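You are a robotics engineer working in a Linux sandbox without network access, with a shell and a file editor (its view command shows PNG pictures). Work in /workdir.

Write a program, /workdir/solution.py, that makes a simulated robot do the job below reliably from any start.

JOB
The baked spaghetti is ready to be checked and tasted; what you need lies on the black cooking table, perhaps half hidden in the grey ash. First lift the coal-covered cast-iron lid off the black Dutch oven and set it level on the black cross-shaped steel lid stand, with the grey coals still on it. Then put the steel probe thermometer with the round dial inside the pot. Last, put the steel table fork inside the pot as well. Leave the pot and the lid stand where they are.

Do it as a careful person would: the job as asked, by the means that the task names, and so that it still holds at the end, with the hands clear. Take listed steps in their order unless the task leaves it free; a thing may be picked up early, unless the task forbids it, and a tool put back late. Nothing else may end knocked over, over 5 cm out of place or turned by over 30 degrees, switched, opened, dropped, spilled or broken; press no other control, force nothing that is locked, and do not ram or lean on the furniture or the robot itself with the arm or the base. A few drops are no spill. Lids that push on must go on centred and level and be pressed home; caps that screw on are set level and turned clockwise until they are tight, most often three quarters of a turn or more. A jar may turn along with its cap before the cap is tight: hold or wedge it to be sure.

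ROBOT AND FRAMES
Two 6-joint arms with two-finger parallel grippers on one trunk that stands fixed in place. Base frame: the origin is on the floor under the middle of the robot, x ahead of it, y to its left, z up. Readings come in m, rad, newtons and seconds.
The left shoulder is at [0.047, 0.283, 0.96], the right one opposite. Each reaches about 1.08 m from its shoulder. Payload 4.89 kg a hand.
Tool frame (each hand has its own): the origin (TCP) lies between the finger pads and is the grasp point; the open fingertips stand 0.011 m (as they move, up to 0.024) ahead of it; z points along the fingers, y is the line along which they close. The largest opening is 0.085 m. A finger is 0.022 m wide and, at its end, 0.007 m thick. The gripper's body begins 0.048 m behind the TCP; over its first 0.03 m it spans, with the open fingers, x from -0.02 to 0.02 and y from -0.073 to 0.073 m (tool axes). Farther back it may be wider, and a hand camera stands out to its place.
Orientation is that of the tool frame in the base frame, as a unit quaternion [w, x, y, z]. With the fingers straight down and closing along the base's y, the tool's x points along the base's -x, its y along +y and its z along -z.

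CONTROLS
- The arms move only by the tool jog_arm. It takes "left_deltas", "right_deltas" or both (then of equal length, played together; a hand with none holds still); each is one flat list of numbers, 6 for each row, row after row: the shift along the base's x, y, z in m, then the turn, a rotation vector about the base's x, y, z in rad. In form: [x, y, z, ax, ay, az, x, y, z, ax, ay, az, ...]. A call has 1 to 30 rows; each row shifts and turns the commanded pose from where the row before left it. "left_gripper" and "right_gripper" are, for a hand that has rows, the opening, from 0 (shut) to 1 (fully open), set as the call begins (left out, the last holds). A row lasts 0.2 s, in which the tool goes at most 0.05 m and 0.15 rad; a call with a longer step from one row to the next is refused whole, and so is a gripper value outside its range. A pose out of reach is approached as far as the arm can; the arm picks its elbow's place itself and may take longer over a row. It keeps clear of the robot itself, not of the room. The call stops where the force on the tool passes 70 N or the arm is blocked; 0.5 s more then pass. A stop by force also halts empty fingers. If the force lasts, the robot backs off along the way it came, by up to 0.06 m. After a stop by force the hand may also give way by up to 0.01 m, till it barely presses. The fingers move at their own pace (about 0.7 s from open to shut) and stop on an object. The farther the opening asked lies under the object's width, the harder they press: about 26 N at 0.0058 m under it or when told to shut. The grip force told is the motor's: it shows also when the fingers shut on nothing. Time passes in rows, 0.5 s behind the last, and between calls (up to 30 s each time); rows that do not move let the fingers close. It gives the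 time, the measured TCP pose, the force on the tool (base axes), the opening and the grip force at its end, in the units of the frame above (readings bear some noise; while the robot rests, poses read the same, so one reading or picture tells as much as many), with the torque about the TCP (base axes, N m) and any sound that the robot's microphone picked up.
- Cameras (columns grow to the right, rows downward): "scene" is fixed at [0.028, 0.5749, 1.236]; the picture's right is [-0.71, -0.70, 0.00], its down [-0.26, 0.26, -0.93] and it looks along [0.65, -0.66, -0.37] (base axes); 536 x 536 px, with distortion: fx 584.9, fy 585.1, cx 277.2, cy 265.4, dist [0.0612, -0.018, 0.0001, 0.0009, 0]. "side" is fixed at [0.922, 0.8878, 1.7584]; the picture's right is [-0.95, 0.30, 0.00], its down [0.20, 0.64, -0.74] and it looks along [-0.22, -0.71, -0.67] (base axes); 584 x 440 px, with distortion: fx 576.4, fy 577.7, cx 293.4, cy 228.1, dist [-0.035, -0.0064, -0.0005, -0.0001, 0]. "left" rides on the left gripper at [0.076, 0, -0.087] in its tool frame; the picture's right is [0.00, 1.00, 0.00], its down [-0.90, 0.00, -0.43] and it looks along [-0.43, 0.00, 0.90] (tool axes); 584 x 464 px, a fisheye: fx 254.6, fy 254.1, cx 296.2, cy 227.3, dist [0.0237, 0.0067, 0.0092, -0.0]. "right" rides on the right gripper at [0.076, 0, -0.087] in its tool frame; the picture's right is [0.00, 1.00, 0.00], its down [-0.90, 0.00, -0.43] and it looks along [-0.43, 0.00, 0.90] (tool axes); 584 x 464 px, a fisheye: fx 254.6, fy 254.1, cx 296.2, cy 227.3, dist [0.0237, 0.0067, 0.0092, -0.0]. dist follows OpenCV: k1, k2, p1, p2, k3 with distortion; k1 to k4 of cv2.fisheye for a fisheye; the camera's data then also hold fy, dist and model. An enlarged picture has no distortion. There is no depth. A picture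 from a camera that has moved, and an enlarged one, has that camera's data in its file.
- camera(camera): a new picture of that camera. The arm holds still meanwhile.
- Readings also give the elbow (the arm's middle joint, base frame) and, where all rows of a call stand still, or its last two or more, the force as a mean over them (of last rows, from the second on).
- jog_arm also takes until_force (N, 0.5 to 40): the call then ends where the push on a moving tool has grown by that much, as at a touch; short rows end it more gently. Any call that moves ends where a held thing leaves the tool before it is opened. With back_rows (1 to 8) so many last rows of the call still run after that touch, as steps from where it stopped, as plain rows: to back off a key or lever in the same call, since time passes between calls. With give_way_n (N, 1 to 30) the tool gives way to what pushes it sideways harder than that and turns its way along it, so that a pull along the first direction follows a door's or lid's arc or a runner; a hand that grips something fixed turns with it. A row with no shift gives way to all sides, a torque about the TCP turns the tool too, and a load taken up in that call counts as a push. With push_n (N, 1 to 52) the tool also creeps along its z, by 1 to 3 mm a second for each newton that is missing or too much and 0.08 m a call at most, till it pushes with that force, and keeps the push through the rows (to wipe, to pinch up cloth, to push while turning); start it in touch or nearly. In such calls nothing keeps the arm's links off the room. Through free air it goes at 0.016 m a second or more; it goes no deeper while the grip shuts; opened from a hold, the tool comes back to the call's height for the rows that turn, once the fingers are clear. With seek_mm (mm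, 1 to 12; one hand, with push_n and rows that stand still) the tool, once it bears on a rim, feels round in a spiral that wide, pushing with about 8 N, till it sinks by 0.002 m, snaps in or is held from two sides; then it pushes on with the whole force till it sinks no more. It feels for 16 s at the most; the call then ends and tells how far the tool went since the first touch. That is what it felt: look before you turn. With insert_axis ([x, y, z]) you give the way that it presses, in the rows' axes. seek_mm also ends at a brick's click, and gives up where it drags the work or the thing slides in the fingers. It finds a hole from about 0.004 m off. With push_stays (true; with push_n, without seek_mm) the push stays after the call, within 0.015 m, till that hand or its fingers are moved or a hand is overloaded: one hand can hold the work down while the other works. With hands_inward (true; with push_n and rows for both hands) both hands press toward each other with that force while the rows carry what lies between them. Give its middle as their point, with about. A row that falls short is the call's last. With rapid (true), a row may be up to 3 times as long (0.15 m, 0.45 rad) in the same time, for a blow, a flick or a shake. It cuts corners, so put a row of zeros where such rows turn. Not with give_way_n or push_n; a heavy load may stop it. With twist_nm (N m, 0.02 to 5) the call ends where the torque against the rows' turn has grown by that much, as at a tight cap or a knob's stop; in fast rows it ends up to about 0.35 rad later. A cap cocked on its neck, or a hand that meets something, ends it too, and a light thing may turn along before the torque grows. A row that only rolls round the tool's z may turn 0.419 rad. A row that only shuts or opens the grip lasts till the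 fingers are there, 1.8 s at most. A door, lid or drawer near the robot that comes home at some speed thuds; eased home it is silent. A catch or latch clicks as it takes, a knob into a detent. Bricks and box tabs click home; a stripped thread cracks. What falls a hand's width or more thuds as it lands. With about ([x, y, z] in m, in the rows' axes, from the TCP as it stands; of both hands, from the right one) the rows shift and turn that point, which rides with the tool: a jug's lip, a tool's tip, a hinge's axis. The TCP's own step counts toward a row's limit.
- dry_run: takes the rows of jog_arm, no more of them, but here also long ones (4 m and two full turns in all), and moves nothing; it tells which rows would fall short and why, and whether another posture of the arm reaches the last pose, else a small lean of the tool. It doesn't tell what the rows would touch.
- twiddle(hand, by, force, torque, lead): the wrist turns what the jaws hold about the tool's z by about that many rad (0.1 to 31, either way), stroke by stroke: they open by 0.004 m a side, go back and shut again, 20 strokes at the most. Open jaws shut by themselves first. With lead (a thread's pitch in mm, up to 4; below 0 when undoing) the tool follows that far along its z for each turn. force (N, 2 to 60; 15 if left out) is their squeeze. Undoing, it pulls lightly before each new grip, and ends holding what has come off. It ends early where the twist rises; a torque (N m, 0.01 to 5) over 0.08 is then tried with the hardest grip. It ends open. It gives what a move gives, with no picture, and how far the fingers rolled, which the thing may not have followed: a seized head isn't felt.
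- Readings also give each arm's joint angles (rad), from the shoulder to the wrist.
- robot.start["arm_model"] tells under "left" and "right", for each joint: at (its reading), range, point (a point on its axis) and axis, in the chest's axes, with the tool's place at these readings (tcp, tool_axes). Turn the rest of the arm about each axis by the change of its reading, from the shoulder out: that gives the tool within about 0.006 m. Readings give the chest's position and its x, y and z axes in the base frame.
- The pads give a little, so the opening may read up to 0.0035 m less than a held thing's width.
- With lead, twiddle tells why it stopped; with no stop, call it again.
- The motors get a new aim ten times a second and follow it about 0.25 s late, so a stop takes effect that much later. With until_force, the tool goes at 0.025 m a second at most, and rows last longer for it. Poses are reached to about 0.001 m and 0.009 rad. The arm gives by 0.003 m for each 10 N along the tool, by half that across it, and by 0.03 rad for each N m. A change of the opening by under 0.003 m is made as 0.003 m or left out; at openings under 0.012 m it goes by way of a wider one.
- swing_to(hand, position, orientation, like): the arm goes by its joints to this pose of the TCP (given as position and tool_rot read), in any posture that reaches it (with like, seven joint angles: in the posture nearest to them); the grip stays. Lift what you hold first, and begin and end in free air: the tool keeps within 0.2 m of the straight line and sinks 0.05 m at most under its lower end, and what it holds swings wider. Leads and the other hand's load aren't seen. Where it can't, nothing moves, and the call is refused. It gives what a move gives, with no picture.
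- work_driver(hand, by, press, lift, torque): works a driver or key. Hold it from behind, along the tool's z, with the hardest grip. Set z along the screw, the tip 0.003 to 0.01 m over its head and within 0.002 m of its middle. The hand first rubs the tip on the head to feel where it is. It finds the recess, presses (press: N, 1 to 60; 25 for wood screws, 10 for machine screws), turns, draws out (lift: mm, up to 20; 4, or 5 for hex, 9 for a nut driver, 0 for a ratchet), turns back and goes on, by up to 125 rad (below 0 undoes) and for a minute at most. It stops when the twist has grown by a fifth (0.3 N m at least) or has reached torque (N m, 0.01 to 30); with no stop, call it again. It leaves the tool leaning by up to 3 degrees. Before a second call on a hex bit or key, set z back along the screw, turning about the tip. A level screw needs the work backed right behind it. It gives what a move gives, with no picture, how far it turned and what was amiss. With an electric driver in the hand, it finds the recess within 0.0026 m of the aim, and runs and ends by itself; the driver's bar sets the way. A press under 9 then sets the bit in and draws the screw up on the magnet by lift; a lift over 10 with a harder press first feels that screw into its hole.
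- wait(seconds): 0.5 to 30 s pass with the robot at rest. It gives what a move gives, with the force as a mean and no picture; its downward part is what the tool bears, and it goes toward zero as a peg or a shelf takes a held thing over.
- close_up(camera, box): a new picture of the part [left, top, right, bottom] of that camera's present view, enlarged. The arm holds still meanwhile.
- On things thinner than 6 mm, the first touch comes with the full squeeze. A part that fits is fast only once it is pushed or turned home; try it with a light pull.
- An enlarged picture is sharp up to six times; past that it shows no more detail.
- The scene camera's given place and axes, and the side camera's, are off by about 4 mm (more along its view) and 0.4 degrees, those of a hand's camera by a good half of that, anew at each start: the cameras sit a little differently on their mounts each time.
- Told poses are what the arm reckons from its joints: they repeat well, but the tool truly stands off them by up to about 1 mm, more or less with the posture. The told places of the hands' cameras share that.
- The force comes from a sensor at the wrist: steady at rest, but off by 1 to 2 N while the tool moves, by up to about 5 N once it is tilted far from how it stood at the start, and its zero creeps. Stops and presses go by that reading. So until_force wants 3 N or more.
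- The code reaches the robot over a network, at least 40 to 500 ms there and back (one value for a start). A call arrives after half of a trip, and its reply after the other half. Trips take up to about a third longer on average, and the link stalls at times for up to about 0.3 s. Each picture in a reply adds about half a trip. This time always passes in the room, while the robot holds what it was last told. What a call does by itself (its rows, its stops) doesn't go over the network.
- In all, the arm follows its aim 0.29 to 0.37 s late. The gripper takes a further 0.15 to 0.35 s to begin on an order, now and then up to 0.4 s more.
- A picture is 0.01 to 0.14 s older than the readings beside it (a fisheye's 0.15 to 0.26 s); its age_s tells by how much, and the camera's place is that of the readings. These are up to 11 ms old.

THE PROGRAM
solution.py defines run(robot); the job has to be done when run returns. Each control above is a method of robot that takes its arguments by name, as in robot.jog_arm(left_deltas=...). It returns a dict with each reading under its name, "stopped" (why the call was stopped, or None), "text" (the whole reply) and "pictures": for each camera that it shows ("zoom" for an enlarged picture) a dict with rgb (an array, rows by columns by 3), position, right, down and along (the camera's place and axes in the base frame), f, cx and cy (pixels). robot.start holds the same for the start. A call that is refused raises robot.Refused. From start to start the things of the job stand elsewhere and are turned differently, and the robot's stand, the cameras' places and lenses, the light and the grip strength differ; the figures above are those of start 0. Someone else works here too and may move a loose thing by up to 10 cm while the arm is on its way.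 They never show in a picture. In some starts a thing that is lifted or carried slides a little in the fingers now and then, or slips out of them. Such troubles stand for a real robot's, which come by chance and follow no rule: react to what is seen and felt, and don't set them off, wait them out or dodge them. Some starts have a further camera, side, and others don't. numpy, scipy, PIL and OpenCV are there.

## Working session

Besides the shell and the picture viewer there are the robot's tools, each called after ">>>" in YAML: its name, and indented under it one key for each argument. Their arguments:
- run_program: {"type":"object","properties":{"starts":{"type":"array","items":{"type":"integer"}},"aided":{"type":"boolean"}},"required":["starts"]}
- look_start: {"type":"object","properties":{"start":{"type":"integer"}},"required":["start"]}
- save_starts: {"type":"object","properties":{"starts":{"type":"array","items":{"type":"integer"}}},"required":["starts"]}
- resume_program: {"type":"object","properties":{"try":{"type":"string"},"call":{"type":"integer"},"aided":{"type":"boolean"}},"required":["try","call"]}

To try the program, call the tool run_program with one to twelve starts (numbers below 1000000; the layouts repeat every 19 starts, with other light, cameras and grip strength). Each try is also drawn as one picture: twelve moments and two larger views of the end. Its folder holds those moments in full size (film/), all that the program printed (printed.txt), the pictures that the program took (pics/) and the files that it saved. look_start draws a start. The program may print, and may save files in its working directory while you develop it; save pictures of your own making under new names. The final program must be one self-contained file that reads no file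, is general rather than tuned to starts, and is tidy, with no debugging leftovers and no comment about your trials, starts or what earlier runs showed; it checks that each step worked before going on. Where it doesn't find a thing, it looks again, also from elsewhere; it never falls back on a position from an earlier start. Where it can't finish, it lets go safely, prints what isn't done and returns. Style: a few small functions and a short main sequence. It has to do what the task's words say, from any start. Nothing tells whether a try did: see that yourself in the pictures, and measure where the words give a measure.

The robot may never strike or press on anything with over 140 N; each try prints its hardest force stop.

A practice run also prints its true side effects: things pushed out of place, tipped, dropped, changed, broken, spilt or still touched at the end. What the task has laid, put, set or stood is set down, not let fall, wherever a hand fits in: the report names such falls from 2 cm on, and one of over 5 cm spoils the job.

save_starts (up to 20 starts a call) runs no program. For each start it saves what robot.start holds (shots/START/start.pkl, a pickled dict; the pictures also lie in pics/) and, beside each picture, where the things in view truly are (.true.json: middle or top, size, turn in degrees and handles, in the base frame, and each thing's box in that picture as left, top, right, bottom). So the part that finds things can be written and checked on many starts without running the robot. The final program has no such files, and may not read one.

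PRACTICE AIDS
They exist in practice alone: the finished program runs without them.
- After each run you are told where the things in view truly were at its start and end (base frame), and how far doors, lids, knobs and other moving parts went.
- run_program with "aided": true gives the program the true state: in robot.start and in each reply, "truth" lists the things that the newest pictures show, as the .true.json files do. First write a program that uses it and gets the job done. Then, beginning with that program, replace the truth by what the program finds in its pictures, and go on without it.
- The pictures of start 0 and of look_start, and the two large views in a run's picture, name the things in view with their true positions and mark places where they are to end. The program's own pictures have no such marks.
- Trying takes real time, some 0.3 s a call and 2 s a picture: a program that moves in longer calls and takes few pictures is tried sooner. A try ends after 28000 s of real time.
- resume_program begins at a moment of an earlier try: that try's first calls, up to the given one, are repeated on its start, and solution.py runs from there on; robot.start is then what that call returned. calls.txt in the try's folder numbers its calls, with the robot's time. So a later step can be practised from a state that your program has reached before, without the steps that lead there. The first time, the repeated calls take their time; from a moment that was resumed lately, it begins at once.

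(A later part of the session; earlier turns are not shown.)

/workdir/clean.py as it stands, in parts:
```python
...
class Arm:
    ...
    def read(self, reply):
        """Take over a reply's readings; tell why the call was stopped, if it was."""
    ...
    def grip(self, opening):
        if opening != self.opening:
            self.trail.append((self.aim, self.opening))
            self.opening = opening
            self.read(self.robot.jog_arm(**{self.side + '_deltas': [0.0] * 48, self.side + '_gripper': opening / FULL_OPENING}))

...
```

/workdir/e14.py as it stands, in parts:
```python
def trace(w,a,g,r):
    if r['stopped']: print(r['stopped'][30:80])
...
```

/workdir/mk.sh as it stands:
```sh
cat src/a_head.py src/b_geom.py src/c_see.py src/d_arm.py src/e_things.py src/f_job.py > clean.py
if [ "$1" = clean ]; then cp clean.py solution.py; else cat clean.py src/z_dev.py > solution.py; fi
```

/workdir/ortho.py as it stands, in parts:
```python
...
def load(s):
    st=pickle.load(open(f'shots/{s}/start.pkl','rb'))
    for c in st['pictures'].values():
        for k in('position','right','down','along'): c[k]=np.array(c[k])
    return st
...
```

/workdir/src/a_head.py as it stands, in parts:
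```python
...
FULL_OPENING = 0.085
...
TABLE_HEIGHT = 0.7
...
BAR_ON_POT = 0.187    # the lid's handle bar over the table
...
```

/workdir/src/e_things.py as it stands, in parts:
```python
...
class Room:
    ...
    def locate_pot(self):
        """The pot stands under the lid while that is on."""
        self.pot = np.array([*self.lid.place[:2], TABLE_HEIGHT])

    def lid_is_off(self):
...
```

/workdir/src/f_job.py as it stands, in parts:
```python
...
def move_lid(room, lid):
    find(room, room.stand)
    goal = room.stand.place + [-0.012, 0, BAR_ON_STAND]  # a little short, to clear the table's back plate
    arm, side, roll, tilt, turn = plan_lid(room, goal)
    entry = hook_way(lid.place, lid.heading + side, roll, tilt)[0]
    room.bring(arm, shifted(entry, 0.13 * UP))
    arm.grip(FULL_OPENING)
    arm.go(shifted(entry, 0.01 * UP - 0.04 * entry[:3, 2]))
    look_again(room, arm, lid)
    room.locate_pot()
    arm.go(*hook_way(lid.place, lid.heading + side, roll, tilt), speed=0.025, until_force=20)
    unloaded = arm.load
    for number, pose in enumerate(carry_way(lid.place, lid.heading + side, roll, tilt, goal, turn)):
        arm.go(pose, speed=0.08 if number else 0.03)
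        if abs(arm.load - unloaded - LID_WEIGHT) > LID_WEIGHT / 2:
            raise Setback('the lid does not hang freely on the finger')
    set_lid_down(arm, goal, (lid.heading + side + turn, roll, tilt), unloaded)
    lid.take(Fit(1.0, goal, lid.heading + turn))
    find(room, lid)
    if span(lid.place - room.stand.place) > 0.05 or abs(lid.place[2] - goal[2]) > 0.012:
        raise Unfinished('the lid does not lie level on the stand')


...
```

```bash
cd /workdir; python3 - <<'E'
import json,glob
for s in range(19):
    T={}
    for f in glob.glob(f'shots/{s}/pics/*.true.json'):
        d=json.load(open(f)); d=d if isinstance(d,list) else d.get('things',d)
        for t in d: T[t['name']]=t
    l=T['dutch oven lid']; print(s,l['handles'],l['centre'],l.get('tilt'),l['size'],T['dutch oven']['centre'])
E
cat > sub.py <<'E'
def sub(f,a,b):
    f='/workdir/src/'+f; s=open(f).read(); assert s.count(a)==1,(f,a,s.count(a)); open(f,'w').write(s.replace(a,b))
E
cat > rep.sh <<'E'
# usage: sh rep.sh 027  -> short report of each start
for d in runs/$1_start*; do echo "== ${d#runs/}"; grep -E '^## (found|again)|fit [23] [^a]|fit 1 (handle|haft|thermometer [0-9.]* [^|]*$)|REFUSED|MOVED|hand\)' $d/trace.txt | python3 -c "
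import sys,re
o=[]
for l in sys.stdin:
    l=l.strip()
    if l.startswith('fit'): o.append(l.split()[2][:2]+l.split()[1]+':'+l.split()[3][1:])
    elif l.startswith('##'): o.append('['+' '.join(l.split('ERR')[1].replace('[','').replace(']','').split())+']' if 'ERR' in l else '[?]')
    elif 'changed by as much' in l: o.append('T'+re.search(r'\[(.*?)\]',l).group(1).split()[2][1:])
    else: o.append('\n   '+l[:170]+'\n')
print(' '.join(o))"; done
E
sh rep.sh 026
```

```text
0 [[0.78, -0.179, 0.887]] [0.78, -0.179, 0.863] 0 [0.337, 0.337, 0.06] [0.782, -0.18, 0.777]
1 [[0.649, -0.236, 0.887]] [0.649, -0.236, 0.863] 0 [0.337, 0.337, 0.06] [0.65, -0.234, 0.777]
2 [[0.831, -0.273, 0.887]] [0.831, -0.273, 0.863] 0 [0.337, 0.337, 0.06] [0.832, -0.271, 0.777]
3 [[0.736, -0.304, 0.889]] [0.737, -0.304, 0.865] 1 [0.337, 0.337, 0.06] [0.737, -0.305, 0.777]
4 [[0.886, -0.323, 0.889]] [0.886, -0.323, 0.865] 1 [0.337, 0.337, 0.06] [0.887, -0.324, 0.777]
5 [[0.748, -0.274, 0.887]] [0.748, -0.274, 0.863] 0 [0.337, 0.337, 0.06] [0.747, -0.275, 0.777]
6 [[0.82, -0.371, 0.887]] [0.82, -0.371, 0.863] 0 [0.337, 0.337, 0.06] [0.821, -0.369, 0.777]
7 [[0.756, -0.357, 0.887]] [0.756, -0.357, 0.863] 0 [0.337, 0.337, 0.06] [0.755, -0.356, 0.777]
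8 [[0.888, -0.44, 0.887]] [0.888, -0.44, 0.863] 0 [0.337, 0.337, 0.06] [0.887, -0.441, 0.777]
9 [[0.933, -0.405, 0.887]] [0.933, -0.405, 0.863] 0 [0.337, 0.337, 0.06] [0.933, -0.405, 0.777]
10 [[0.938, -0.088, 0.892]] [0.939, -0.088, 0.868] 2 [0.337, 0.337, 0.06] [0.937, -0.087, 0.777]
11 [[0.756, -0.323, 0.887]] [0.756, -0.323, 0.863] 0 [0.337, 0.337, 0.06] [0.755, -0.324, 0.777]
12 [[0.794, -0.364, 0.887]] [0.794, -0.364, 0.863] 0 [0.337, 0.337, 0.06] [0.796, -0.365, 0.777]
13 [[0.658, -0.312, 0.887]] [0.658, -0.312, 0.863] 0 [0.337, 0.337, 0.06] [0.657, -0.311, 0.777]
14 [[0.778, -0.246, 0.887]] [0.778, -0.246, 0.863] 0 [0.337, 0.337, 0.06] [0.78, -0.247, 0.777]
15 [[0.663, -0.401, 0.887]] [0.663, -0.401, 0.863] 0 [0.337, 0.337, 0.06] [0.663, -0.399, 0.777]
16 [[0.793, -0.401, 0.887]] [0.793, -0.401, 0.863] 0 [0.337, 0.337, 0.06] [0.794, -0.399, 0.777]
17 [[0.685, -0.325, 0.887]] [0.685, -0.325, 0.863] 0 [0.337, 0.337, 0.06] [0.686, -0.323, 0.777]
18 [[0.725, -0.325, 0.887]] [0.725, -0.325, 0.863] 0 [0.337, 0.337, 0.06] [0.726, -0.323, 0.777]
== 026_start38
ha2:.73 [-0. -2.4 -6.2 1.4] th2:.96 [0. -0. 0. -0.5] fo2:.74 [1. 1. 0. 0.0] st2:.78 [-1. 2. 0. 0.0] ha1:.78 ha3:.66 [-0. -1.4 -4.2 0.8] ha2:.85 [-0.5 0.6 -3.4 -0.6] th1:.90 [-1. -2. 0. 0.6] T.852 ha1:.81 [-4. 3. 0. 3.4] T.817
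== 026_start42
ha2:.80 [0.1 -0.9 -7.5 0.7] th2:.96 [-1. -2. 0. -0.5] fo2:.66 fo2:.45 fo2:.61 [0. 2. 0. 0.0] st2:.80 [1. 1. 0. 0.0] ha1:.69 ha3:.75 [-0.4 -0.4 -2.5 0.1] ha2:.80 [-0.6 2.5 -1.4 0.6] th1:.91 [-0. -2. 0. -0.5] T.853 ha1:.91 [-4. 2. 0. 2.3] T.817
== 026_start48
ha2:.71 [0.1 -0.1 -0.8 -0.2] th2:.96 [-1. -1. 0. 0.6] fo2:.74 [2. 0. 0. 0.0] st2:.83 [-2. 0. 0. -1.1] ha1:.62 ha3:.67 [0.1 0.4 -0.3 -0.2] ha2:.77 [-0.5 -0.4 1.4 0.2] th1:.92 [1. -1. 0. -0.5] T.849 ha1:.91 [-2. 3. 0. 2.3] T.816
== 026_start58
ha2:.78 [-0. -0.3 0.6 -0.5] th2:.91 [-1. -0. 0. -0.5] fo2:.71 [1. 0. 0. 0.0] st2:.81 [-1. 1. 0. 0.0] ha1:.66 ha3:.70 [0.5 -0.3 0.6 0.1] ha2:.83 [-0.5 -1.4 -1.9 -0.0] th1:.91 [1. -2. 0. -0.5] T.853 ha1:.89 [1. 1. 0. 1.1] T.812
```

```bash
cd /workdir; python3 - <<'E'
from sub import sub
sub('e_things.py','''        """The pot stands under the lid while that is on."""
        self.pot = np.array([*self.lid.place[:2], TABLE_HEIGHT])
''','''        """The pot stands under the lid, which can lie no lower than its seat."""
        self.pot = np.array([*self.lid.place[:2], TABLE_HEIGHT])
        self.lid.place[2] = max(self.lid.place[2], TABLE_HEIGHT + BAR_ON_POT)
''')
sub('f_job.py','''    arm.grip(FULL_OPENING)


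def put_in_pot''','''    arm.grip(FULL_OPENING)
    arm.trail = []


def put_in_pot''')
E
sh mk.sh
```

```text
(no output)
```

>>> run_program:
  starts: [59,60,62,63,64,65,66,68,69,70,71,72]
  aided: true

```text
start 59: the program ran to its end; ended at 265 s after 109 calls; force stops 0; side effects: none; picture: runs/027_start59/film.png
truly, at the start (base frame, m): dutch oven lid middle [0.831, -0.272, 0.863], turned 180.0 degrees; lid stand top top [0.87, 0.21, 0.737], turned -135.0 degrees; probe thermometer middle [0.67, -0.021, 0.714], turned -90.0 degrees; dutch oven middle [0.832, -0.271, 0.777], turned 180.0 degrees; fork middle [0.71, 0.255, 0.71], turned 0.0 degrees; ashed coal middle [0.709, -0.311, 0.862], turned 76.0 degrees; ashed coal middle [0.704, -0.256, 0.856], turned -61.0 degrees; ashed coal middle [0.719, -0.203, 0.858], turned 155.0 degrees; ashed coal middle [0.743, -0.363, 0.86], turned -3.0 degrees; ashed coal middle [0.76, -0.269, 0.861], turned -77.0 degrees; ashed coal middle [0.786, -0.326, 0.861], turned 34.0 degrees; ashed coal middle [0.762, -0.168, 0.86], turned -105.0 degrees; ashed coal middle [0.794, -0.23, 0.858], turned -93.0 degrees; ashed coal middle [0.801, -0.395, 0.857], turned -118.0 degrees; ashed coal middle [0.816, -0.18, 0.859], turned -139.0 degrees; wire bail middle [0.829, -0.366, 0.835], turned to -0.0 degrees (shut 0.0, open 90.0)
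truly, at the end (base frame, m): dutch oven lid middle [0.86, 0.212, 0.761], turned 118.0 degrees; lid stand top top [0.87, 0.21, 0.737], turned -135.0 degrees; probe thermometer middle [0.853, -0.27, 0.807], turned -94.0 degrees; dutch oven middle [0.832, -0.271, 0.777], turned 180.0 degrees; fork middle [0.804, -0.302, 0.803], turned -60.0 degrees
truly, parts that move: wire bail turns from 0 (shut) to 90 (open) degrees: -0 at the start, -0 to -0 on the way, -0 at the end; thermometer needle turns from -83 (shut) to 186 (open) degrees: -0.6 at the start, -0.6 to -0.6 on the way, -0.6 at the end
Done: lid on its stand
Done: thermometer in the pot
Done: fork in the pot

start 60: the program ran to its end; ended at 268 s after 111 calls; force stops 0; side effects: none; picture: runs/027_start60/film.png
truly, at the start (base frame, m): dutch oven lid middle [0.736, -0.304, 0.865], turned 94.0 degrees; lid stand top top [0.72, 0.11, 0.737], turned -135.0 degrees; probe thermometer middle [0.52, -0.121, 0.714], turned -90.0 degrees; dutch oven middle [0.737, -0.305, 0.777], turned 94.0 degrees; fork middle [0.56, 0.155, 0.71], turned 0.0 degrees; ashed coal middle [0.612, -0.283, 0.858], turned 155.0 degrees; ashed coal middle [0.606, -0.336, 0.858], turned -103.0 degrees; ashed coal middle [0.64, -0.224, 0.861], turned -89.0 degrees; ashed coal middle [0.654, -0.343, 0.862], turned -73.0 degrees; ashed coal middle [0.68, -0.264, 0.863], turned -51.0 degrees; wire bail middle [0.641, -0.31, 0.835], turned to -0.0 degrees (shut 0.0, open 90.0); ashed coal middle [0.651, -0.399, 0.858], turned 166.0 degrees; ashed coal middle [0.689, -0.185, 0.863], turned -9.0 degrees; ashed coal middle [0.704, -0.352, 0.86], turned 41.0 degrees; ashed coal middle [0.735, -0.233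, 0.863], turned -162.0 degrees; ashed coal middle [0.701, -0.428, 0.861], turned -161.0 degrees
truly, at the end (base frame, m): dutch oven lid middle [0.704, 0.114, 0.761], turned -156.0 degrees; lid stand top top [0.72, 0.11, 0.737], turned -135.0 degrees; probe thermometer middle [0.764, -0.305, 0.806], turned -87.0 degrees; dutch oven middle [0.737, -0.305, 0.777], turned 94.0 degrees; fork middle [0.709, -0.274, 0.804], turned 74.0 degrees
truly, parts that move: wire bail turns from 0 (shut) to 90 (open) degrees: -0 at the start, -0 to -0 on the way, -0 at the end; thermometer needle turns from -83 (shut) to 186 (open) degrees: -0.6 at the start, -0.6 to 27 on the way, 27 at the end
Done: lid on its stand
Done: thermometer in the pot
Done: fork in the pot

start 62: the program ran to its end; ended at 271 s after 109 calls; force stops 0; side effects: none; picture: runs/027_start62/film.png
truly, at the start (base frame, m): dutch oven lid middle [0.748, -0.274, 0.863], turned 2.0 degrees; lid stand top top [0.82, 0.21, 0.737], turned -135.0 degrees; probe thermometer middle [0.62, -0.021, 0.714], turned -90.0 degrees; dutch oven middle [0.747, -0.275, 0.777], turned 2.0 degrees; fork middle [0.66, 0.255, 0.71], turned 0.0 degrees; ashed coal middle [0.626, -0.233, 0.86], turned 107.0 degrees; ashed coal middle [0.62, -0.292, 0.857], turned 30.0 degrees; ashed coal middle [0.632, -0.342, 0.862], turned 93.0 degrees; ashed coal middle [0.656, -0.183, 0.857], turned 73.0 degrees; ashed coal middle [0.671, -0.283, 0.86], turned -163.0 degrees; ashed coal middle [0.701, -0.24, 0.858], turned -52.0 degrees; ashed coal middle [0.712, -0.19, 0.861], turned -165.0 degrees; ashed coal middle [0.673, -0.375, 0.856], turned -18.0 degrees; ashed coal middle [0.72, -0.333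, 0.86], turned -112.0 degrees; ashed coal middle [0.721, -0.144, 0.857], turned 165.0 degrees; wire bail middle [0.746, -0.18, 0.835], turned to -0.0 degrees (shut 0.0, open 90.0)
truly, at the end (base frame, m): dutch oven lid middle [0.808, 0.206, 0.761], turned 2.0 degrees; lid stand top top [0.82, 0.21, 0.737], turned -135.0 degrees; probe thermometer middle [0.794, -0.278, 0.801], turned -89.0 degrees; dutch oven middle [0.747, -0.275, 0.777], turned 2.0 degrees; fork middle [0.723, -0.303, 0.805], turned -61.0 degrees
truly, parts that move: wire bail turns from 0 (shut) to 90 (open) degrees: -0 at the start, -0 to -0 on the way, -0 at the end; thermometer needle turns from -83 (shut) to 186 (open) degrees: -0.6 at the start, -0.6 to -0.6 on the way, -0.6 at the end
Done: lid on its stand
Done: thermometer in the pot
Done: fork in the pot

start 63: the program ran to its end; ended at 301 s after 116 calls; force stops 0; side effects: none; picture: runs/027_start63/film.png
truly, at the start (base frame, m): dutch oven lid middle [0.82, -0.371, 0.863], turned -180.0 degrees; lid stand top top [0.87, 0.16, 0.737], turned -135.0 degrees; probe thermometer middle [0.67, -0.071, 0.714], turned -90.0 degrees; dutch oven middle [0.821, -0.369, 0.777], turned -180.0 degrees; fork middle [0.71, 0.205, 0.71], turned 0.0 degrees; ashed coal middle [0.693, -0.355, 0.856], turned -61.0 degrees; ashed coal middle [0.708, -0.301, 0.858], turned 155.0 degrees; ashed coal middle [0.698, -0.41, 0.862], turned 77.0 degrees; ashed coal middle [0.749, -0.367, 0.861], turned -76.0 degrees; ashed coal middle [0.751, -0.267, 0.86], turned -105.0 degrees; ashed coal middle [0.733, -0.461, 0.86], turned -3.0 degrees; ashed coal middle [0.783, -0.329, 0.858], turned -92.0 degrees; ashed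 coal middle [0.776, -0.424, 0.861], turned 35.0 degrees; ashed coal middle [0.805, -0.279, 0.859], turned -139.0 degrees; ashed coal middle [0.79, -0.493, 0.857], turned -118.0 degrees; ashed coal middle [0.85, -0.312, 0.86], turned 66.0 degrees
truly, at the end (base frame, m): dutch oven lid middle [0.861, 0.161, 0.761], turned 121.0 degrees; lid stand top top [0.87, 0.16, 0.737], turned -135.0 degrees; probe thermometer middle [0.844, -0.368, 0.807], turned -89.0 degrees; dutch oven middle [0.821, -0.369, 0.777], turned -180.0 degrees; fork middle [0.791, -0.341, 0.804], turned 75.0 degrees
truly, parts that move: thermometer needle turns from -83 (shut) to 186 (open) degrees: -0.6 at the start, -0.6 to -0.6 on the way, -0.6 at the end; wire bail turns from 0 (shut) to 90 (open) degrees: -0 at the start, -0 to -0 on the way, -0 at the end
Done: lid on its stand
Done: thermometer in the pot
Done: fork in the pot

start 64: the program ran to its end; ended at 296 s after 109 calls; force stops 0; side effects: none; picture: runs/027_start64/film.png
truly, at the start (base frame, m): dutch oven lid middle [0.756, -0.357, 0.863], turned -92.0 degrees; lid stand top top [0.82, 0.16, 0.737], turned -135.0 degrees; probe thermometer middle [0.62, -0.071, 0.714], turned -90.0 degrees; dutch oven middle [0.755, -0.356, 0.777], turned -92.0 degrees; fork middle [0.66, 0.205, 0.71], turned 0.0 degrees; ashed coal middle [0.632, -0.327, 0.858], turned 58.0 degrees; ashed coal middle [0.66, -0.276, 0.856], turned -112.0 degrees; ashed coal middle [0.695, -0.238, 0.862], turned 0.0 degrees; ashed coal middle [0.664, -0.37, 0.859], turned -51.0 degrees; ashed coal middle [0.699, -0.325, 0.86], turned 154.0 degrees; ashed coal middle [0.65, -0.424, 0.86], turned -17.0 degrees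; ashed coal middle [0.746, -0.229, 0.857], turned -63.0 degrees; ashed coal middle [0.752, -0.28, 0.86], turned 103.0 degrees; ashed coal middle [0.713, -0.393, 0.858], turned -4.0 degrees; ashed coal middle [0.684, -0.467, 0.858], turned -117.0 degrees; ashed coal middle [0.793, -0.313, 0.858], turned -145.0 degrees
truly, at the end (base frame, m): dutch oven lid middle [0.813, 0.162, 0.761], turned -62.0 degrees; lid stand top top [0.82, 0.16, 0.737], turned -135.0 degrees; probe thermometer middle [0.795, -0.357, 0.806], turned -91.0 degrees; dutch oven middle [0.755, -0.356, 0.777], turned -92.0 degrees; fork middle [0.728, -0.327, 0.806], turned 75.0 degrees
truly, parts that move: thermometer needle turns from -83 (shut) to 186 (open) degrees: -0.6 at the start, -0.6 to -0.6 on the way, -0.6 at the end; wire bail turns from 0 (shut) to 90 (open) degrees: -0 at the start, -0 to -0 on the way, -0 at the end
Done: lid on its stand
Done: thermometer in the pot
Done: fork in the pot

start 65: the program ran to its end; ended at 268 s after 109 calls; force stops 0; side effects: none; picture: runs/027_start65/film.png
truly, at the start (base frame, m): dutch oven lid middle [0.888, -0.44, 0.863], turned -10.0 degrees; lid stand top top [0.93, -0.059, 0.737], turned -38.0 degrees; probe thermometer middle [0.72, -0.171, 0.714], turned -90.0 degrees; dutch oven middle [0.887, -0.441, 0.777], turned -10.0 degrees; fork middle [0.76, 0.105, 0.71], turned 0.0 degrees; ashed coal middle [0.76, -0.432, 0.857], turned 18.0 degrees; ashed coal middle [0.761, -0.483, 0.862], turned 82.0 degrees; ashed coal middle [0.777, -0.375, 0.86], turned 95.0 degrees; ashed coal middle [0.811, -0.433, 0.86], turned -175.0 degrees; ashed coal middle [0.795, -0.524, 0.856], turned -30.0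 degrees; ashed coal middle [0.817, -0.332, 0.857], turned 61.0 degrees; ashed coal middle [0.85, -0.397, 0.858], turned -63.0 degrees; ashed coal middle [0.849, -0.492, 0.86], turned -124.0 degrees; ashed coal middle [0.87, -0.35, 0.861], turned -177.0 degrees; ashed coal middle [0.841, -0.559, 0.858], turned 140.0 degrees; ashed coal middle [0.889, -0.307, 0.857], turned 153.0 degrees
truly, at the end (base frame, m): dutch oven lid middle [0.917, -0.056, 0.761], turned 5.0 degrees; lid stand top top [0.93, -0.059, 0.737], turned -38.0 degrees; probe thermometer middle [0.924, -0.439, 0.804], turned -87.0 degrees; dutch oven middle [0.887, -0.441, 0.777], turned -10.0 degrees; fork middle [0.858, -0.413, 0.807], turned 74.0 degrees
truly, parts that move: wire bail turns from 0 (shut) to 90 (open) degrees: -0 at the start, -0 to -0 on the way, -0 at the end; thermometer needle turns from -83 (shut) to 186 (open) degrees: -0.6 at the start, -0.6 to -0.6 on the way, -0.6 at the end
Done: lid on its stand
Done: thermometer in the pot
Done: fork in the pot

start 66: the program ran to its end; ended at 370 s after 149 calls; force stops 0; side effects: none; picture: runs/027_start66/film.png
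truly, at the start (base frame, m): dutch oven lid middle [0.933, -0.405, 0.863], turned -89.0 degrees; lid stand top top [0.92, 0.06, 0.737], turned -135.0 degrees; probe thermometer middle [0.72, -0.171, 0.714], turned -90.0 degrees; dutch oven middle [0.933, -0.405, 0.777], turned -89.0 degrees; fork middle [0.76, 0.105, 0.71], turned 0.0 degrees; ashed coal middle [0.808, -0.381, 0.858], turned 61.0 degrees; ashed coal middle [0.834, -0.329, 0.856], turned -109.0 degrees; ashed coal middle [0.842, -0.422, 0.859], turned -48.0 degrees; ashed coal middle [0.867, -0.289, 0.862], turned 2.0 degrees; ashed coal middle [0.832, -0.477, 0.86], turned -14.0 degrees; ashed coal middle [0.874, -0.376, 0.86], turned 157.0 degrees; ashed coal middle [0.892, -0.443, 0.858], turned -2.0 degrees; ashed coal middle [0.917, -0.277, 0.857], turned -61.0 degrees; ashed coal middle [0.866, -0.519, 0.858], turned -114.0 degrees; ashed coal middle [0.925, -0.328, 0.86], turned 106.0 degrees
truly, at the end (base frame, m): dutch oven lid middle [0.911, 0.06, 0.761], turned -59.0 degrees; lid stand top top [0.92, 0.06, 0.737], turned -135.0 degrees; probe thermometer middle [0.941, -0.368, 0.809], turned -115.0 degrees; dutch oven middle [0.933, -0.405, 0.777], turned -89.0 degrees; fork middle [0.975, -0.403, 0.805], turned 60.0 degrees
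truly, parts that move: thermometer needle turns from -83 (shut) to 186 (open) degrees: -0.6 at the start, -0.6 to 25.7 on the way, 25.7 at the end; wire bail turns from 0 (shut) to 90 (open) degrees: -0 at the start, -0 to -0 on the way, -0 at the end
Done: lid on its stand
Trying again, as the right arm was stopped on its way.
Trying again, as the right arm was stopped on its way.
Done: thermometer in the pot
Done: fork in the pot

start 68: the program ran to its end; ended at 287 s after 111 calls; force stops 0; side effects: none; picture: runs/027_start68/film.png
truly, at the start (base frame, m): dutch oven lid middle [0.756, -0.323, 0.863], turned -3.0 degrees; lid stand top top [0.77, 0.16, 0.737], turned -135.0 degrees; probe thermometer middle [0.57, -0.071, 0.714], turned -90.0 degrees; dutch oven middle [0.755, -0.324, 0.777], turned -3.0 degrees; fork middle [0.61, 0.205, 0.71], turned 0.0 degrees; ashed coal middle [0.627, -0.331, 0.857], turned 26.0 degrees; ashed coal middle [0.638, -0.272, 0.86], turned 102.0 degrees; ashed coal middle [0.635, -0.382, 0.862], turned 89.0 degrees; ashed coal middle [0.678, -0.326, 0.86], turned -168.0 degrees; ashed coal middle [0.672, -0.225, 0.857], turned 69.0 degrees; ashed coal middle [0.673, -0.418, 0.856], turned -23.0 degrees; ashed coal middle [0.712, -0.285, 0.858], turned -56.0 degrees; ashed coal middle [0.723, -0.38, 0.86], turned -117.0 degrees; ashed coal middle [0.727, -0.236, 0.861], turned -170.0 degrees; ashed coal middle [0.724, -0.447, 0.858], turned 147.0 degrees; ashed coal middle [0.74, -0.191, 0.857], turned 160.0 degrees
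truly, at the end (base frame, m): dutch oven lid middle [0.763, 0.159, 0.761], turned 48.0 degrees; lid stand top top [0.77, 0.16, 0.737], turned -135.0 degrees; probe thermometer middle [0.79, -0.324, 0.804], turned -82.0 degrees; dutch oven middle [0.755, -0.324, 0.777], turned -3.0 degrees; fork middle [0.722, -0.291, 0.806], turned 75.0 degrees
truly, parts that move: wire bail turns from 0 (shut) to 90 (open) degrees: -0 at the start, -0 to -0 on the way, -0 at the end; thermometer needle turns from -83 (shut) to 186 (open) degrees: -0.6 at the start, -0.6 to -0.6 on the way, -0.6 at the end
Done: lid on its stand
Done: thermometer in the pot
Done: fork in the pot

start 69: the program ran to its end; ended at 287 s after 116 calls; force stops 0; side effects: none; picture: runs/027_start69/film.png
truly, at the start (base frame, m): dutch oven lid middle [0.794, -0.364, 0.863], turned 89.0 degrees; lid stand top top [0.87, 0.16, 0.737], turned -135.0 degrees; probe thermometer middle [0.67, -0.071, 0.714], turned -90.0 degrees; dutch oven middle [0.796, -0.365, 0.777], turned 89.0 degrees; fork middle [0.71, 0.205, 0.71], turned 0.0 degrees; ashed coal middle [0.673, -0.332, 0.857], turned 151.0 degrees; ashed coal middle [0.705, -0.275, 0.86], turned -94.0 degrees; ashed coal middle [0.663, -0.384, 0.857], turned -108.0 degrees; ashed coal middle [0.742, -0.319, 0.861], turned -56.0 degrees; ashed coal middle [0.758, -0.242, 0.862], turned -14.0 degrees; ashed coal middle [0.709, -0.396, 0.861], turned -78.0 degrees; wire bail middle [0.701, -0.361, 0.835], turned to -0.0 degrees (shut 0.0, open 90.0); ashed coal middle [0.799, -0.293, 0.861], turned -168.0 degrees; ashed coal middle [0.699, -0.451, 0.857], turned 160.0 degrees; ashed coal middle [0.758, -0.409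, 0.858], turned 35.0 degrees; ashed coal middle [0.813, -0.238, 0.856], turned -152.0 degrees
truly, at the end (base frame, m): dutch oven lid middle [0.861, 0.164, 0.761], turned 119.0 degrees; lid stand top top [0.87, 0.16, 0.737], turned -135.0 degrees; probe thermometer middle [0.833, -0.367, 0.805], turned -82.0 degrees; dutch oven middle [0.796, -0.365, 0.777], turned 89.0 degrees; fork middle [0.767, -0.335, 0.804], turned 74.0 degrees
truly, parts that move: wire bail turns from 0 (shut) to 90 (open) degrees: -0 at the start, -0 to -0 on the way, -0 at the end; thermometer needle turns from -83 (shut) to 186 (open) degrees: -0.6 at the start, -0.6 to -0.6 on the way, -0.6 at the end
Done: lid on its stand
Done: thermometer in the pot
Done: fork in the pot

start 70: the program ran to its end; ended at 300 s after 111 calls; force stops 0; side effects: none; picture: runs/027_start70/film.png
truly, at the start (base frame, m): dutch oven lid middle [0.659, -0.312, 0.863], turned -88.0 degrees; lid stand top top [0.72, 0.21, 0.737], turned -135.0 degrees; probe thermometer middle [0.52, -0.021, 0.714], turned -90.0 degrees; dutch oven middle [0.657, -0.311, 0.777], turned -88.0 degrees; fork middle [0.56, 0.255, 0.71], turned 0.0 degrees; ashed coal middle [0.532, -0.29, 0.858], turned 62.0 degrees; ashed coal middle [0.557, -0.237, 0.856], turned -108.0 degrees; ashed coal middle [0.59, -0.197, 0.862], turned 3.0 degrees; ashed coal middle [0.599, -0.284, 0.86], turned 158.0 degrees; ashed coal middle [0.567, -0.33, 0.859], turned -47.0 degrees; ashed coal middle [0.557, -0.385, 0.86], turned -13.0 degrees; ashed coal middle [0.649, -0.235, 0.86], turned 107.0 degrees; ashed coal middle [0.618, -0.35, 0.858], turned -1.0 degrees; ashed coal middle [0.64, -0.184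, 0.857], turned -60.0 degrees; ashed coal middle [0.692, -0.265, 0.858], turned -142.0 degrees; ashed coal middle [0.593, -0.427, 0.858], turned -113.0 degrees
truly, at the end (base frame, m): dutch oven lid middle [0.705, 0.216, 0.761], turned -148.0 degrees; lid stand top top [0.72, 0.21, 0.737], turned -135.0 degrees; probe thermometer middle [0.699, -0.315, 0.805], turned -90.0 degrees; dutch oven middle [0.657, -0.311, 0.777], turned -88.0 degrees; fork middle [0.63, -0.282, 0.806], turned 75.0 degrees
truly, parts that move: thermometer needle turns from -83 (shut) to 186 (open) degrees: -0.6 at the start, -0.6 to -0.6 on the way, -0.6 at the end; wire bail turns from 0 (shut) to 90 (open) degrees: -0 at the start, -0 to -0 on the way, -0 at the end
Done: lid on its stand
Done: thermometer in the pot
Done: fork in the pot

start 71: the program ran to its end; ended at 313 s after 111 calls; force stops 0; side effects: none; picture: runs/027_start71/film.png
truly, at the start (base frame, m): dutch oven lid middle [0.778, -0.246, 0.863], turned 90.0 degrees; lid stand top top [0.77, 0.16, 0.737], turned -135.0 degrees; probe thermometer middle [0.57, -0.071, 0.714], turned -90.0 degrees; dutch oven middle [0.78, -0.247, 0.777], turned 90.0 degrees; fork middle [0.61, 0.205, 0.71], turned 0.0 degrees; ashed coal middle [0.656, -0.217, 0.857], turned 152.0 degrees; ashed coal middle [0.648, -0.269, 0.857], turned -107.0 degrees; ashed coal middle [0.687, -0.159, 0.86], turned -93.0 degrees; ashed coal middle [0.693, -0.279, 0.861], turned -77.0 degrees; ashed coal middle [0.725, -0.202, 0.861], turned -55.0 degrees; wire bail middle [0.685, -0.245, 0.835], turned to -0.0 degrees (shut 0.0, open 90.0); ashed coal middle [0.685, -0.335, 0.857], turned 161.0 degrees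; ashed coal middle [0.739, -0.124, 0.862], turned -13.0 degrees; ashed coal middle [0.743, -0.292, 0.858], turned 36.0 degrees; ashed coal middle [0.782, -0.175, 0.861], turned -166.0 degrees; ashed coal middle [0.734, -0.367, 0.86], turned -165.0 degrees
truly, at the end (base frame, m): dutch oven lid middle [0.755, 0.162, 0.761], turned -160.0 degrees; lid stand top top [0.77, 0.16, 0.737], turned -135.0 degrees; probe thermometer middle [0.816, -0.248, 0.805], turned -81.0 degrees; dutch oven middle [0.78, -0.247, 0.777], turned 90.0 degrees; fork middle [0.752, -0.215, 0.804], turned 75.0 degrees
truly, parts that move: wire bail turns from 0 (shut) to 90 (open) degrees: -0 at the start, -0 to -0 on the way, -0 at the end; thermometer needle turns from -83 (shut) to 186 (open) degrees: -0.6 at the start, -0.6 to -0.6 on the way, -0.6 at the end
Done: lid on its stand
Done: thermometer in the pot
Done: fork in the pot

start 72: the program ran to its end; ended at 409 s after 194 calls; force stops 0; side effects: none; picture: runs/027_start72/film.png
truly, at the start (base frame, m): dutch oven lid middle [0.663, -0.401, 0.863], turned -167.0 degrees; lid stand top top [0.72, 0.11, 0.737], turned -135.0 degrees; probe thermometer middle [0.52, -0.121, 0.714], turned -90.0 degrees; dutch oven middle [0.663, -0.399, 0.777], turned -167.0 degrees; fork middle [0.56, 0.155, 0.71], turned 0.0 degrees; ashed coal middle [0.593, -0.413, 0.861], turned -64.0 degrees; ashed coal middle [0.617, -0.368, 0.858], turned -80.0 degrees; ashed coal middle [0.572, -0.315, 0.86], turned -92.0 degrees; ashed coal middle [0.537, -0.358, 0.858], turned 168.0 degrees; ashed coal middle [0.627, -0.315, 0.859], turned -126.0 degrees; ashed coal middle [0.535, -0.413, 0.856], turned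 -48.0 degrees; ashed coal middle [0.679, -0.337, 0.86], turned 79.0 degrees; ashed coal middle [0.552, -0.466, 0.862], turned 89.0 degrees; ashed coal middle [0.631, -0.463, 0.861], turned 47.0 degrees; ashed coal middle [0.66, -0.273, 0.858], turned -17.0 degrees; ashed coal middle [0.597, -0.509, 0.86], turned 10.0 degrees
truly, at the end (base frame, m): dutch oven lid middle [0.703, 0.113, 0.761], turned -152.0 degrees; lid stand top top [0.72, 0.11, 0.737], turned -135.0 degrees; probe thermometer middle [0.718, -0.399, 0.805], turned -91.0 degrees; dutch oven middle [0.663, -0.399, 0.777], turned -167.0 degrees; fork middle [0.507, 0.278, 0.705], turned 3.0 degrees
truly, parts that move: thermometer needle turns from -83 (shut) to 186 (open) degrees: -0.6 at the start, -0.6 to 27.3 on the way, 26.3 at the end; wire bail turns from 0 (shut) to 90 (open) degrees: -0 at the start, -0 to -0 on the way, -0 at the end
Done: lid on its stand
Done: thermometer in the pot
Trying again, as the right arm was stopped on its way.
Not done: fork in the pot (the fork was not found)
```

```bash
cd /workdir; sh rep.sh 027; echo; sed -n '/plan thermometer/,$p' runs/027_start66/trace.txt | grep -v swing | cut -c1-170 | head -50
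```

```text
== 027_start59
ha2:.76 [0. -0.6 -4.8 0.1] th2:.96 [-0. -2. 0. -0.5] fo2:.79 [1. -1. 0. 0.0] st2:.80 [-2. 1. 0. 0.0] ha1:.88 ha3:.72 [-0.5 -1.1 -1.5 -0.5] ha2:.81 [-0.5 -1.2 3.2 -0.3] th1:.90 [-1. -1. 0. 0.6] T.848 ha1:.91 [-2. 2. 0. 2.3] T.814
== 027_start60
ha2:.80 [0.6 -0.6 -4.9 0.5] th2:.96 [-1. 1. 0. 0.6] fo2:.73 [2. -1. 0. 0.0] st2:.73 [-2. 1. 0. 0.0] ha1:.84 ha3:.75 [0.1 -0.6 -3. 0.5] ha2:.84 [-2.2 -1.1 -1.1 0.4] th1:.91 [0. -1. 0. 0.6] T.855 ha1:.80 [-4. 3. 0. 2.3] T.815
== 027_start62
ha2:.80 [-0.1 0.4 -0.4 -0.3] th2:.96 [1. 2. 0. -0.5] fo2:.73 [2. -1. 0. 0.0] st2:.81 [0. -1. 0. -1.1] ha1:.84 ha3:.74 [-0.1 0.4 0. -0.3] ha2:.82 [0.2 -0.7 -4.5 0.1] th1:.89 [-0. 1. 0. 0.6] T.848 ha1:.90 [-1. 0. 0. 1.1] T.815
== 027_start63
ha2:.80 [-1.2 0.3 -3.4 0.4] th2:.96 [-1. -2. 0. -0.5] fo2:.70 fo2:.49 [2. -1. 0. 0.0] st2:.81 [0. 0. 0. 0.0] ha1:.83 ha3:.74 [-1.2 0.3 -2. 0.4] ha2:.79 [0.9 -0.3 -1.9 -0.2] th1:.90 [-2. -1. 0. 0.6] T.856 ha1:.91 [-4. 2. 0. 2.3] T.815
== 027_start64
ha2:.76 [-0.7 0.5 -2.8 0.5] th2:.96 [-3. -2. 0. -0.5] fo2:.73 [1. 0. 0. 0.0] st2:.81 [-1. 1. 0. 0.0] ha1:.67 ha3:.69 [-1.2 0.5 -1.5 0.5] ha2:.84 [-0.7 0.9 0.4 0.1] th1:.91 [-1. -2. 0. -0.5] T.846 ha1:.91 [-3. 1. 0. 1.1] T.813
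== 027_start65
ha2:.87 [-0.9 -0.6 1. 0.1] th2:.96 [0. -1. 0. -0.5] fo2:.73 [1. 2. 0. 0.0] st2:.74 [-1. -1. 0. -0.1] ha1:.69 ha3:.74 [-0.4 -0.6 -1. 0.1] ha2:.81 [-0.9 -0.4 -2.4 0.2] th1:.90 [1. -1. 0. -0.5] T.847 ha1:.91 [2. -1. 0. 0.0] T.817
== 027_start66
ha2:.75 [1.1 0.8 -5. 0.0] th2:.96 [1. 1. 0. -0.5] fo2:.71 [3. -1. 0. 0.0] st2:.72 [-0. -1. 0. -1.1] ha1:.63 ha3:.64 [0.6 0.3 -1.5 0.6] ha2:.74 [0.2 -1.8 0.7 -0.3] th1:.90 [-1. 0. 0. 0.6] 
   169.6 jog_a r [ 0.719 -0.114  0.825] f [ 0.5  0.2 -0.3] g 0.0 ight hand): the held thing left the tool; the commanded pose is now th
 th2:.96 [0. 2. 0. -0.4] th1:.91 [0. 1. 0. -1.6] 
   213.3 jog_a r [ 0.791 -0.119  0.791] f [ 0.7 -0.2 -0.2] g 0.0 ght hand): the held thing left the tool; the commanded pose is now the
 th2:.96 [1. 3. 0. -0.6] th1:.91 [1. 1. 0. -0.6] T.853 ha1:.89 [-3. 2. 0. 2.3] T.816
== 027_start68
ha2:.84 [-1.3 -0.9 -1.9 -0.0] th2:.96 [0. -0. 0. -0.5] fo2:.72 [2. -1. 0. 0.0] st2:.80 [-0. 0. 0. 0.0] ha1:.85 ha3:.77 [-1.3 0.1 -2.5 -0.0] ha2:.71 [-0. -1.9 -5.4 0.6] th1:.91 [0. -1. 0. -0.5] T.847 ha1:.91 [-3. 1. 0. 1.1] T.818
== 027_start69
ha2:.76 [0.5 -0.6 -8. 0.4] th2:.96 [-0. -0. 0. -0.5] fo2:.68 fo2:.50 [1. 0. 0. 0.0] st2:.82 [-2. 2. 0. 0.0] ha1:.83 ha3:.70 [-0.5 -0.1 -1.5 -0.2] ha2:.83 [-1.1 0.6 0.4 0.0] th1:.90 [-2. 1. 0. 0.6] T.846 ha1:.85 [-4. 2. 0. 2.3] T.813
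== 027_start70
ha2:.78 [0.9 -1.2 -5.5 -0.1] th2:.95 [2. 0. 0. -0.5] fo2:.71 [1. 1. 0. 0.0] st2:.80 [-1. 2. 0. 0.0] ha1:.83 ha3:.75 [0.9 -0.7 -2. -0.1] ha2:.85 [0.1 1.1 3.2 0.6] th1:.90 [1. -1. 0. -0.5] T.847 ha1:.78 [-2. 2. 0. 2.3] T.814
== 027_start71
ha2:.73 [1. -0.8 1.2 0.7] th2:.96 [0. -2. 0. -0.5] fo2:.73 [1. -1. 0. 0.0] st2:.76 [-2. -1. 0. -1.1] ha1:.85 ha3:.69 [1. -0.8 -0.3 0.1] ha2:.81 [-0.9 -2.3 -4.4 0.1] th1:.91 [2. -1. 0. -0.5] T.848 ha1:.84 [-2. 4. 0. 3.4] T.818
== 027_start72
ha2:.84 [-1. 0.4 -2.6 -0.2] th2:.96 [0. -1. 0. -0.5] fo2:.70 [1. 0. 0. 0.0] st2:.78 [-2. 0. 0. 0.0] ha1:.80 ha3:.73 [-0. 0.4 -3.5 -0.2] ha2:.87 [-0.9 -1.1 -4.4 -0.6] th1:.90 [-1. -1. 0. 0.6] T.852 ha1:.80 [-3. 3. 0. 2.3] 
   243.1 jog_a r [0.423 0.274 0.744] f [0.2 0.2 0.2] g 0.0 ght hand): the held thing left the tool; the commanded pose is now the
 fo2:.47 ha2:.64 ha1:.91 ha1:.84 fo2:.55 ha2:.77 fo2:.52 ha2:.72 fo2:.49 ha2:.67 ha1:.92 ha1:.73 ha1:.69 fo2:.55 ha2:.80 fo2:.53 ha2:.77 fo2:.52 ha2:.73 ha1:.81 ha1:.86 fo2:.53 ha2:.81 fo2:.57 ha2:.72 fo2:.48 ha2:.64

## plan thermometer right [-11. -90.] [-0.028  0.028  0.095] -91
146.5 jog_a r [ 0.722 -0.113  0.998] f [ 0.8 -0.6  0.3] g 0.0504 
150.3 jog_a r [ 0.722 -0.113  0.838] f [1.3 0.1 0.7] g 0.0499 
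   fit 1 thermometer 0.90 [ 0.719 -0.171  0.7  ] -89
## again thermometer [ 0.719 -0.171  0.7  ] -89 ERR [-1.  0.  0.] 0.6
154.9 jog_a r [ 0.719 -0.114  0.788] f [0.3 0.1 0.3] g 0.0499 
160.9 jog_a r [ 0.719 -0.114  0.758] f [ 1.  -0.5  0.2] g 0.0499 
164.2 jog_a r [ 0.719 -0.114  0.757] f [ 0.7 -0.4  0.2] g 0.0096 
165.6 jog_a r [ 0.719 -0.114  0.763] f [ 0.4 -0.1 -0.6] g 0.0096 
167.0 jog_a r [ 0.719 -0.114  0.763] f [ 0.3 -0.4 -0.4] g 0.0096 
169.6 jog_a r [ 0.719 -0.114  0.825] f [ 0.5  0.2 -0.3] g 0.0 ight hand): the held thing left the tool; the commanded pose is now th
172.6 jog_a r [ 0.718 -0.114  0.826] f [ 0.4 -0.1 -0.8] g 0.03 
176.4 jog_a r [ 0.718 -0.114  0.979] f [0.8 0.1 0. ] g 0.03 
   fit 2 thermometer 0.96 [ 0.775 -0.173  0.7  ] -105 | 0.52 [ 0.702 -0.161  0.69 ] -86 | 0.52 [ 0.702 -0.23   0.69 ] -86
## found thermometer [ 0.775 -0.173  0.7  ] -105 ERR [0. 2. 0.] -0.4
## plan thermometer right [-11. -90.] [0.    0.04  0.095] -105
190.8 jog_a r [ 0.79  -0.118  0.998] f [ 0.1 -0.5  0. ] g 0.0499 
194.6 jog_a r [ 0.79  -0.118  0.838] f [ 0.4 -0.3  0.4] g 0.0499 
   fit 1 thermometer 0.91 [ 0.775 -0.174  0.7  ] -107
## again thermometer [ 0.775 -0.174  0.7  ] -107 ERR [0. 1. 0.] -1.6
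199.2 jog_a r [ 0.791 -0.119  0.788] f [ 0.1 -0.5  0.3] g 0.0499 
205.2 jog_a r [ 0.792 -0.119  0.757] f [ 0.5 -0.1  0.4] g 0.0499 
208.7 jog_a r [ 0.792 -0.119  0.757] f [ 0.4 -0.5  0.8] g 0.0096 
210.1 jog_a r [ 0.791 -0.119  0.764] f [ 0.5  0.2 -0.6] g 0.0096 
211.5 jog_a r [ 0.791 -0.119  0.763] f [ 0.1 -0.1 -0.6] g 0.0096 
213.3 jog_a r [ 0.791 -0.119  0.791] f [ 0.7 -0.2 -0.2] g 0.0 ght hand): the held thing left the tool; the commanded pose is now the
216.4 jog_a r [ 0.791 -0.119  0.791] f [ 0.8 -0.2 -0.4] g 0.03 
220.6 jog_a r [ 0.791 -0.119  0.98 ] f [ 0.7  0.1 -0.5] g 0.03 
   fit 2 thermometer 0.96 [ 0.776 -0.169  0.7  ] -107 | 0.55 [ 0.786 -0.13   0.709] -104 | 0.49 [ 0.704 -0.229  0.689] -89
## found thermometer [ 0.776 -0.169  0.7  ] -107 ERR [1. 3. 0.] -0.6
## plan thermometer right [-11. -90.] [0.    0.04  0.095] -107
234.8 jog_a r [ 0.793 -0.114  0.997] f [ 0.  -0.9  0.8] g 0.0499 
238.6 jog_a r [ 0.792 -0.114  0.837] f [ 0.1 -0.1  0.8] g 0.0499 
   fit 1 thermometer 0.91 [ 0.776 -0.171  0.7  ] -107
## again thermometer [ 0.776 -0.171  0.7  ] -107 ERR [1. 1. 0.] -0.6
243.2 jog_a r [ 0.792 -0.116  0.788] f [ 0.2 -0.1  0.6] g 0.0499 
249.3 jog_a r [ 0.792 -0.116  0.758] f [ 0.3 -0.6  0.8] g 0.0499 
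252.5 jog_a r [ 0.792 -0.116  0.757] f [ 0.8 -0.8  1.1] g 0.0096 
253.9 jog_a r [ 0.793 -0.116  0.763] f [ 0.7 -0.1 -0.9] g 0.0096 
256.5 jog_a r [ 0.752 -0.086  0.763] f [ 1.  -0.1 -0.2] g 0.0096 
262.5 jog_a r [ 0.752 -0.086  0.944] f [ 0.5 -0.2 -0.4] g 0.0096 
268.7 jog_a r [ 0.949 -0.31   0.944] f [0.  0.3 0. ] g 0.0096 
270.8 jog_a r [ 0.949 -0.31   0.897] f [0.9 0.  0.2] g 0.0096 
274.0 jog_a r [ 0.95  -0.31   0.872] f [0.3 0.1 0.1] g 0.0096 
279.5 jog_a r [ 0.95  -0.311  0.853] f [ 1.3 -0.2  1.8] g 0.0096 ight hand): the force on the tool changed by as much as was asked; the
282.4 jog_a r [ 0.95  -0.311  0.853] f [ 0.4 -0.2  0.4] g 0.0305 
285.6 jog_a r [ 0.948 -0.31   1.01 ] f [ 0.5 -0.3  0. ] g 0.0305 
288.6 jog_a r [ 0.948 -0.31   1.01 ] f [ 0.5  0.2 -0.1] g 0.0 
291.8 jog_a r [ 0.948 -0.31   1.01 ] f [ 0.4 -0.2 -0.2] g 0.0852 
## plan fork right [12.  0.] [0.04  0.    0.095] 60
```

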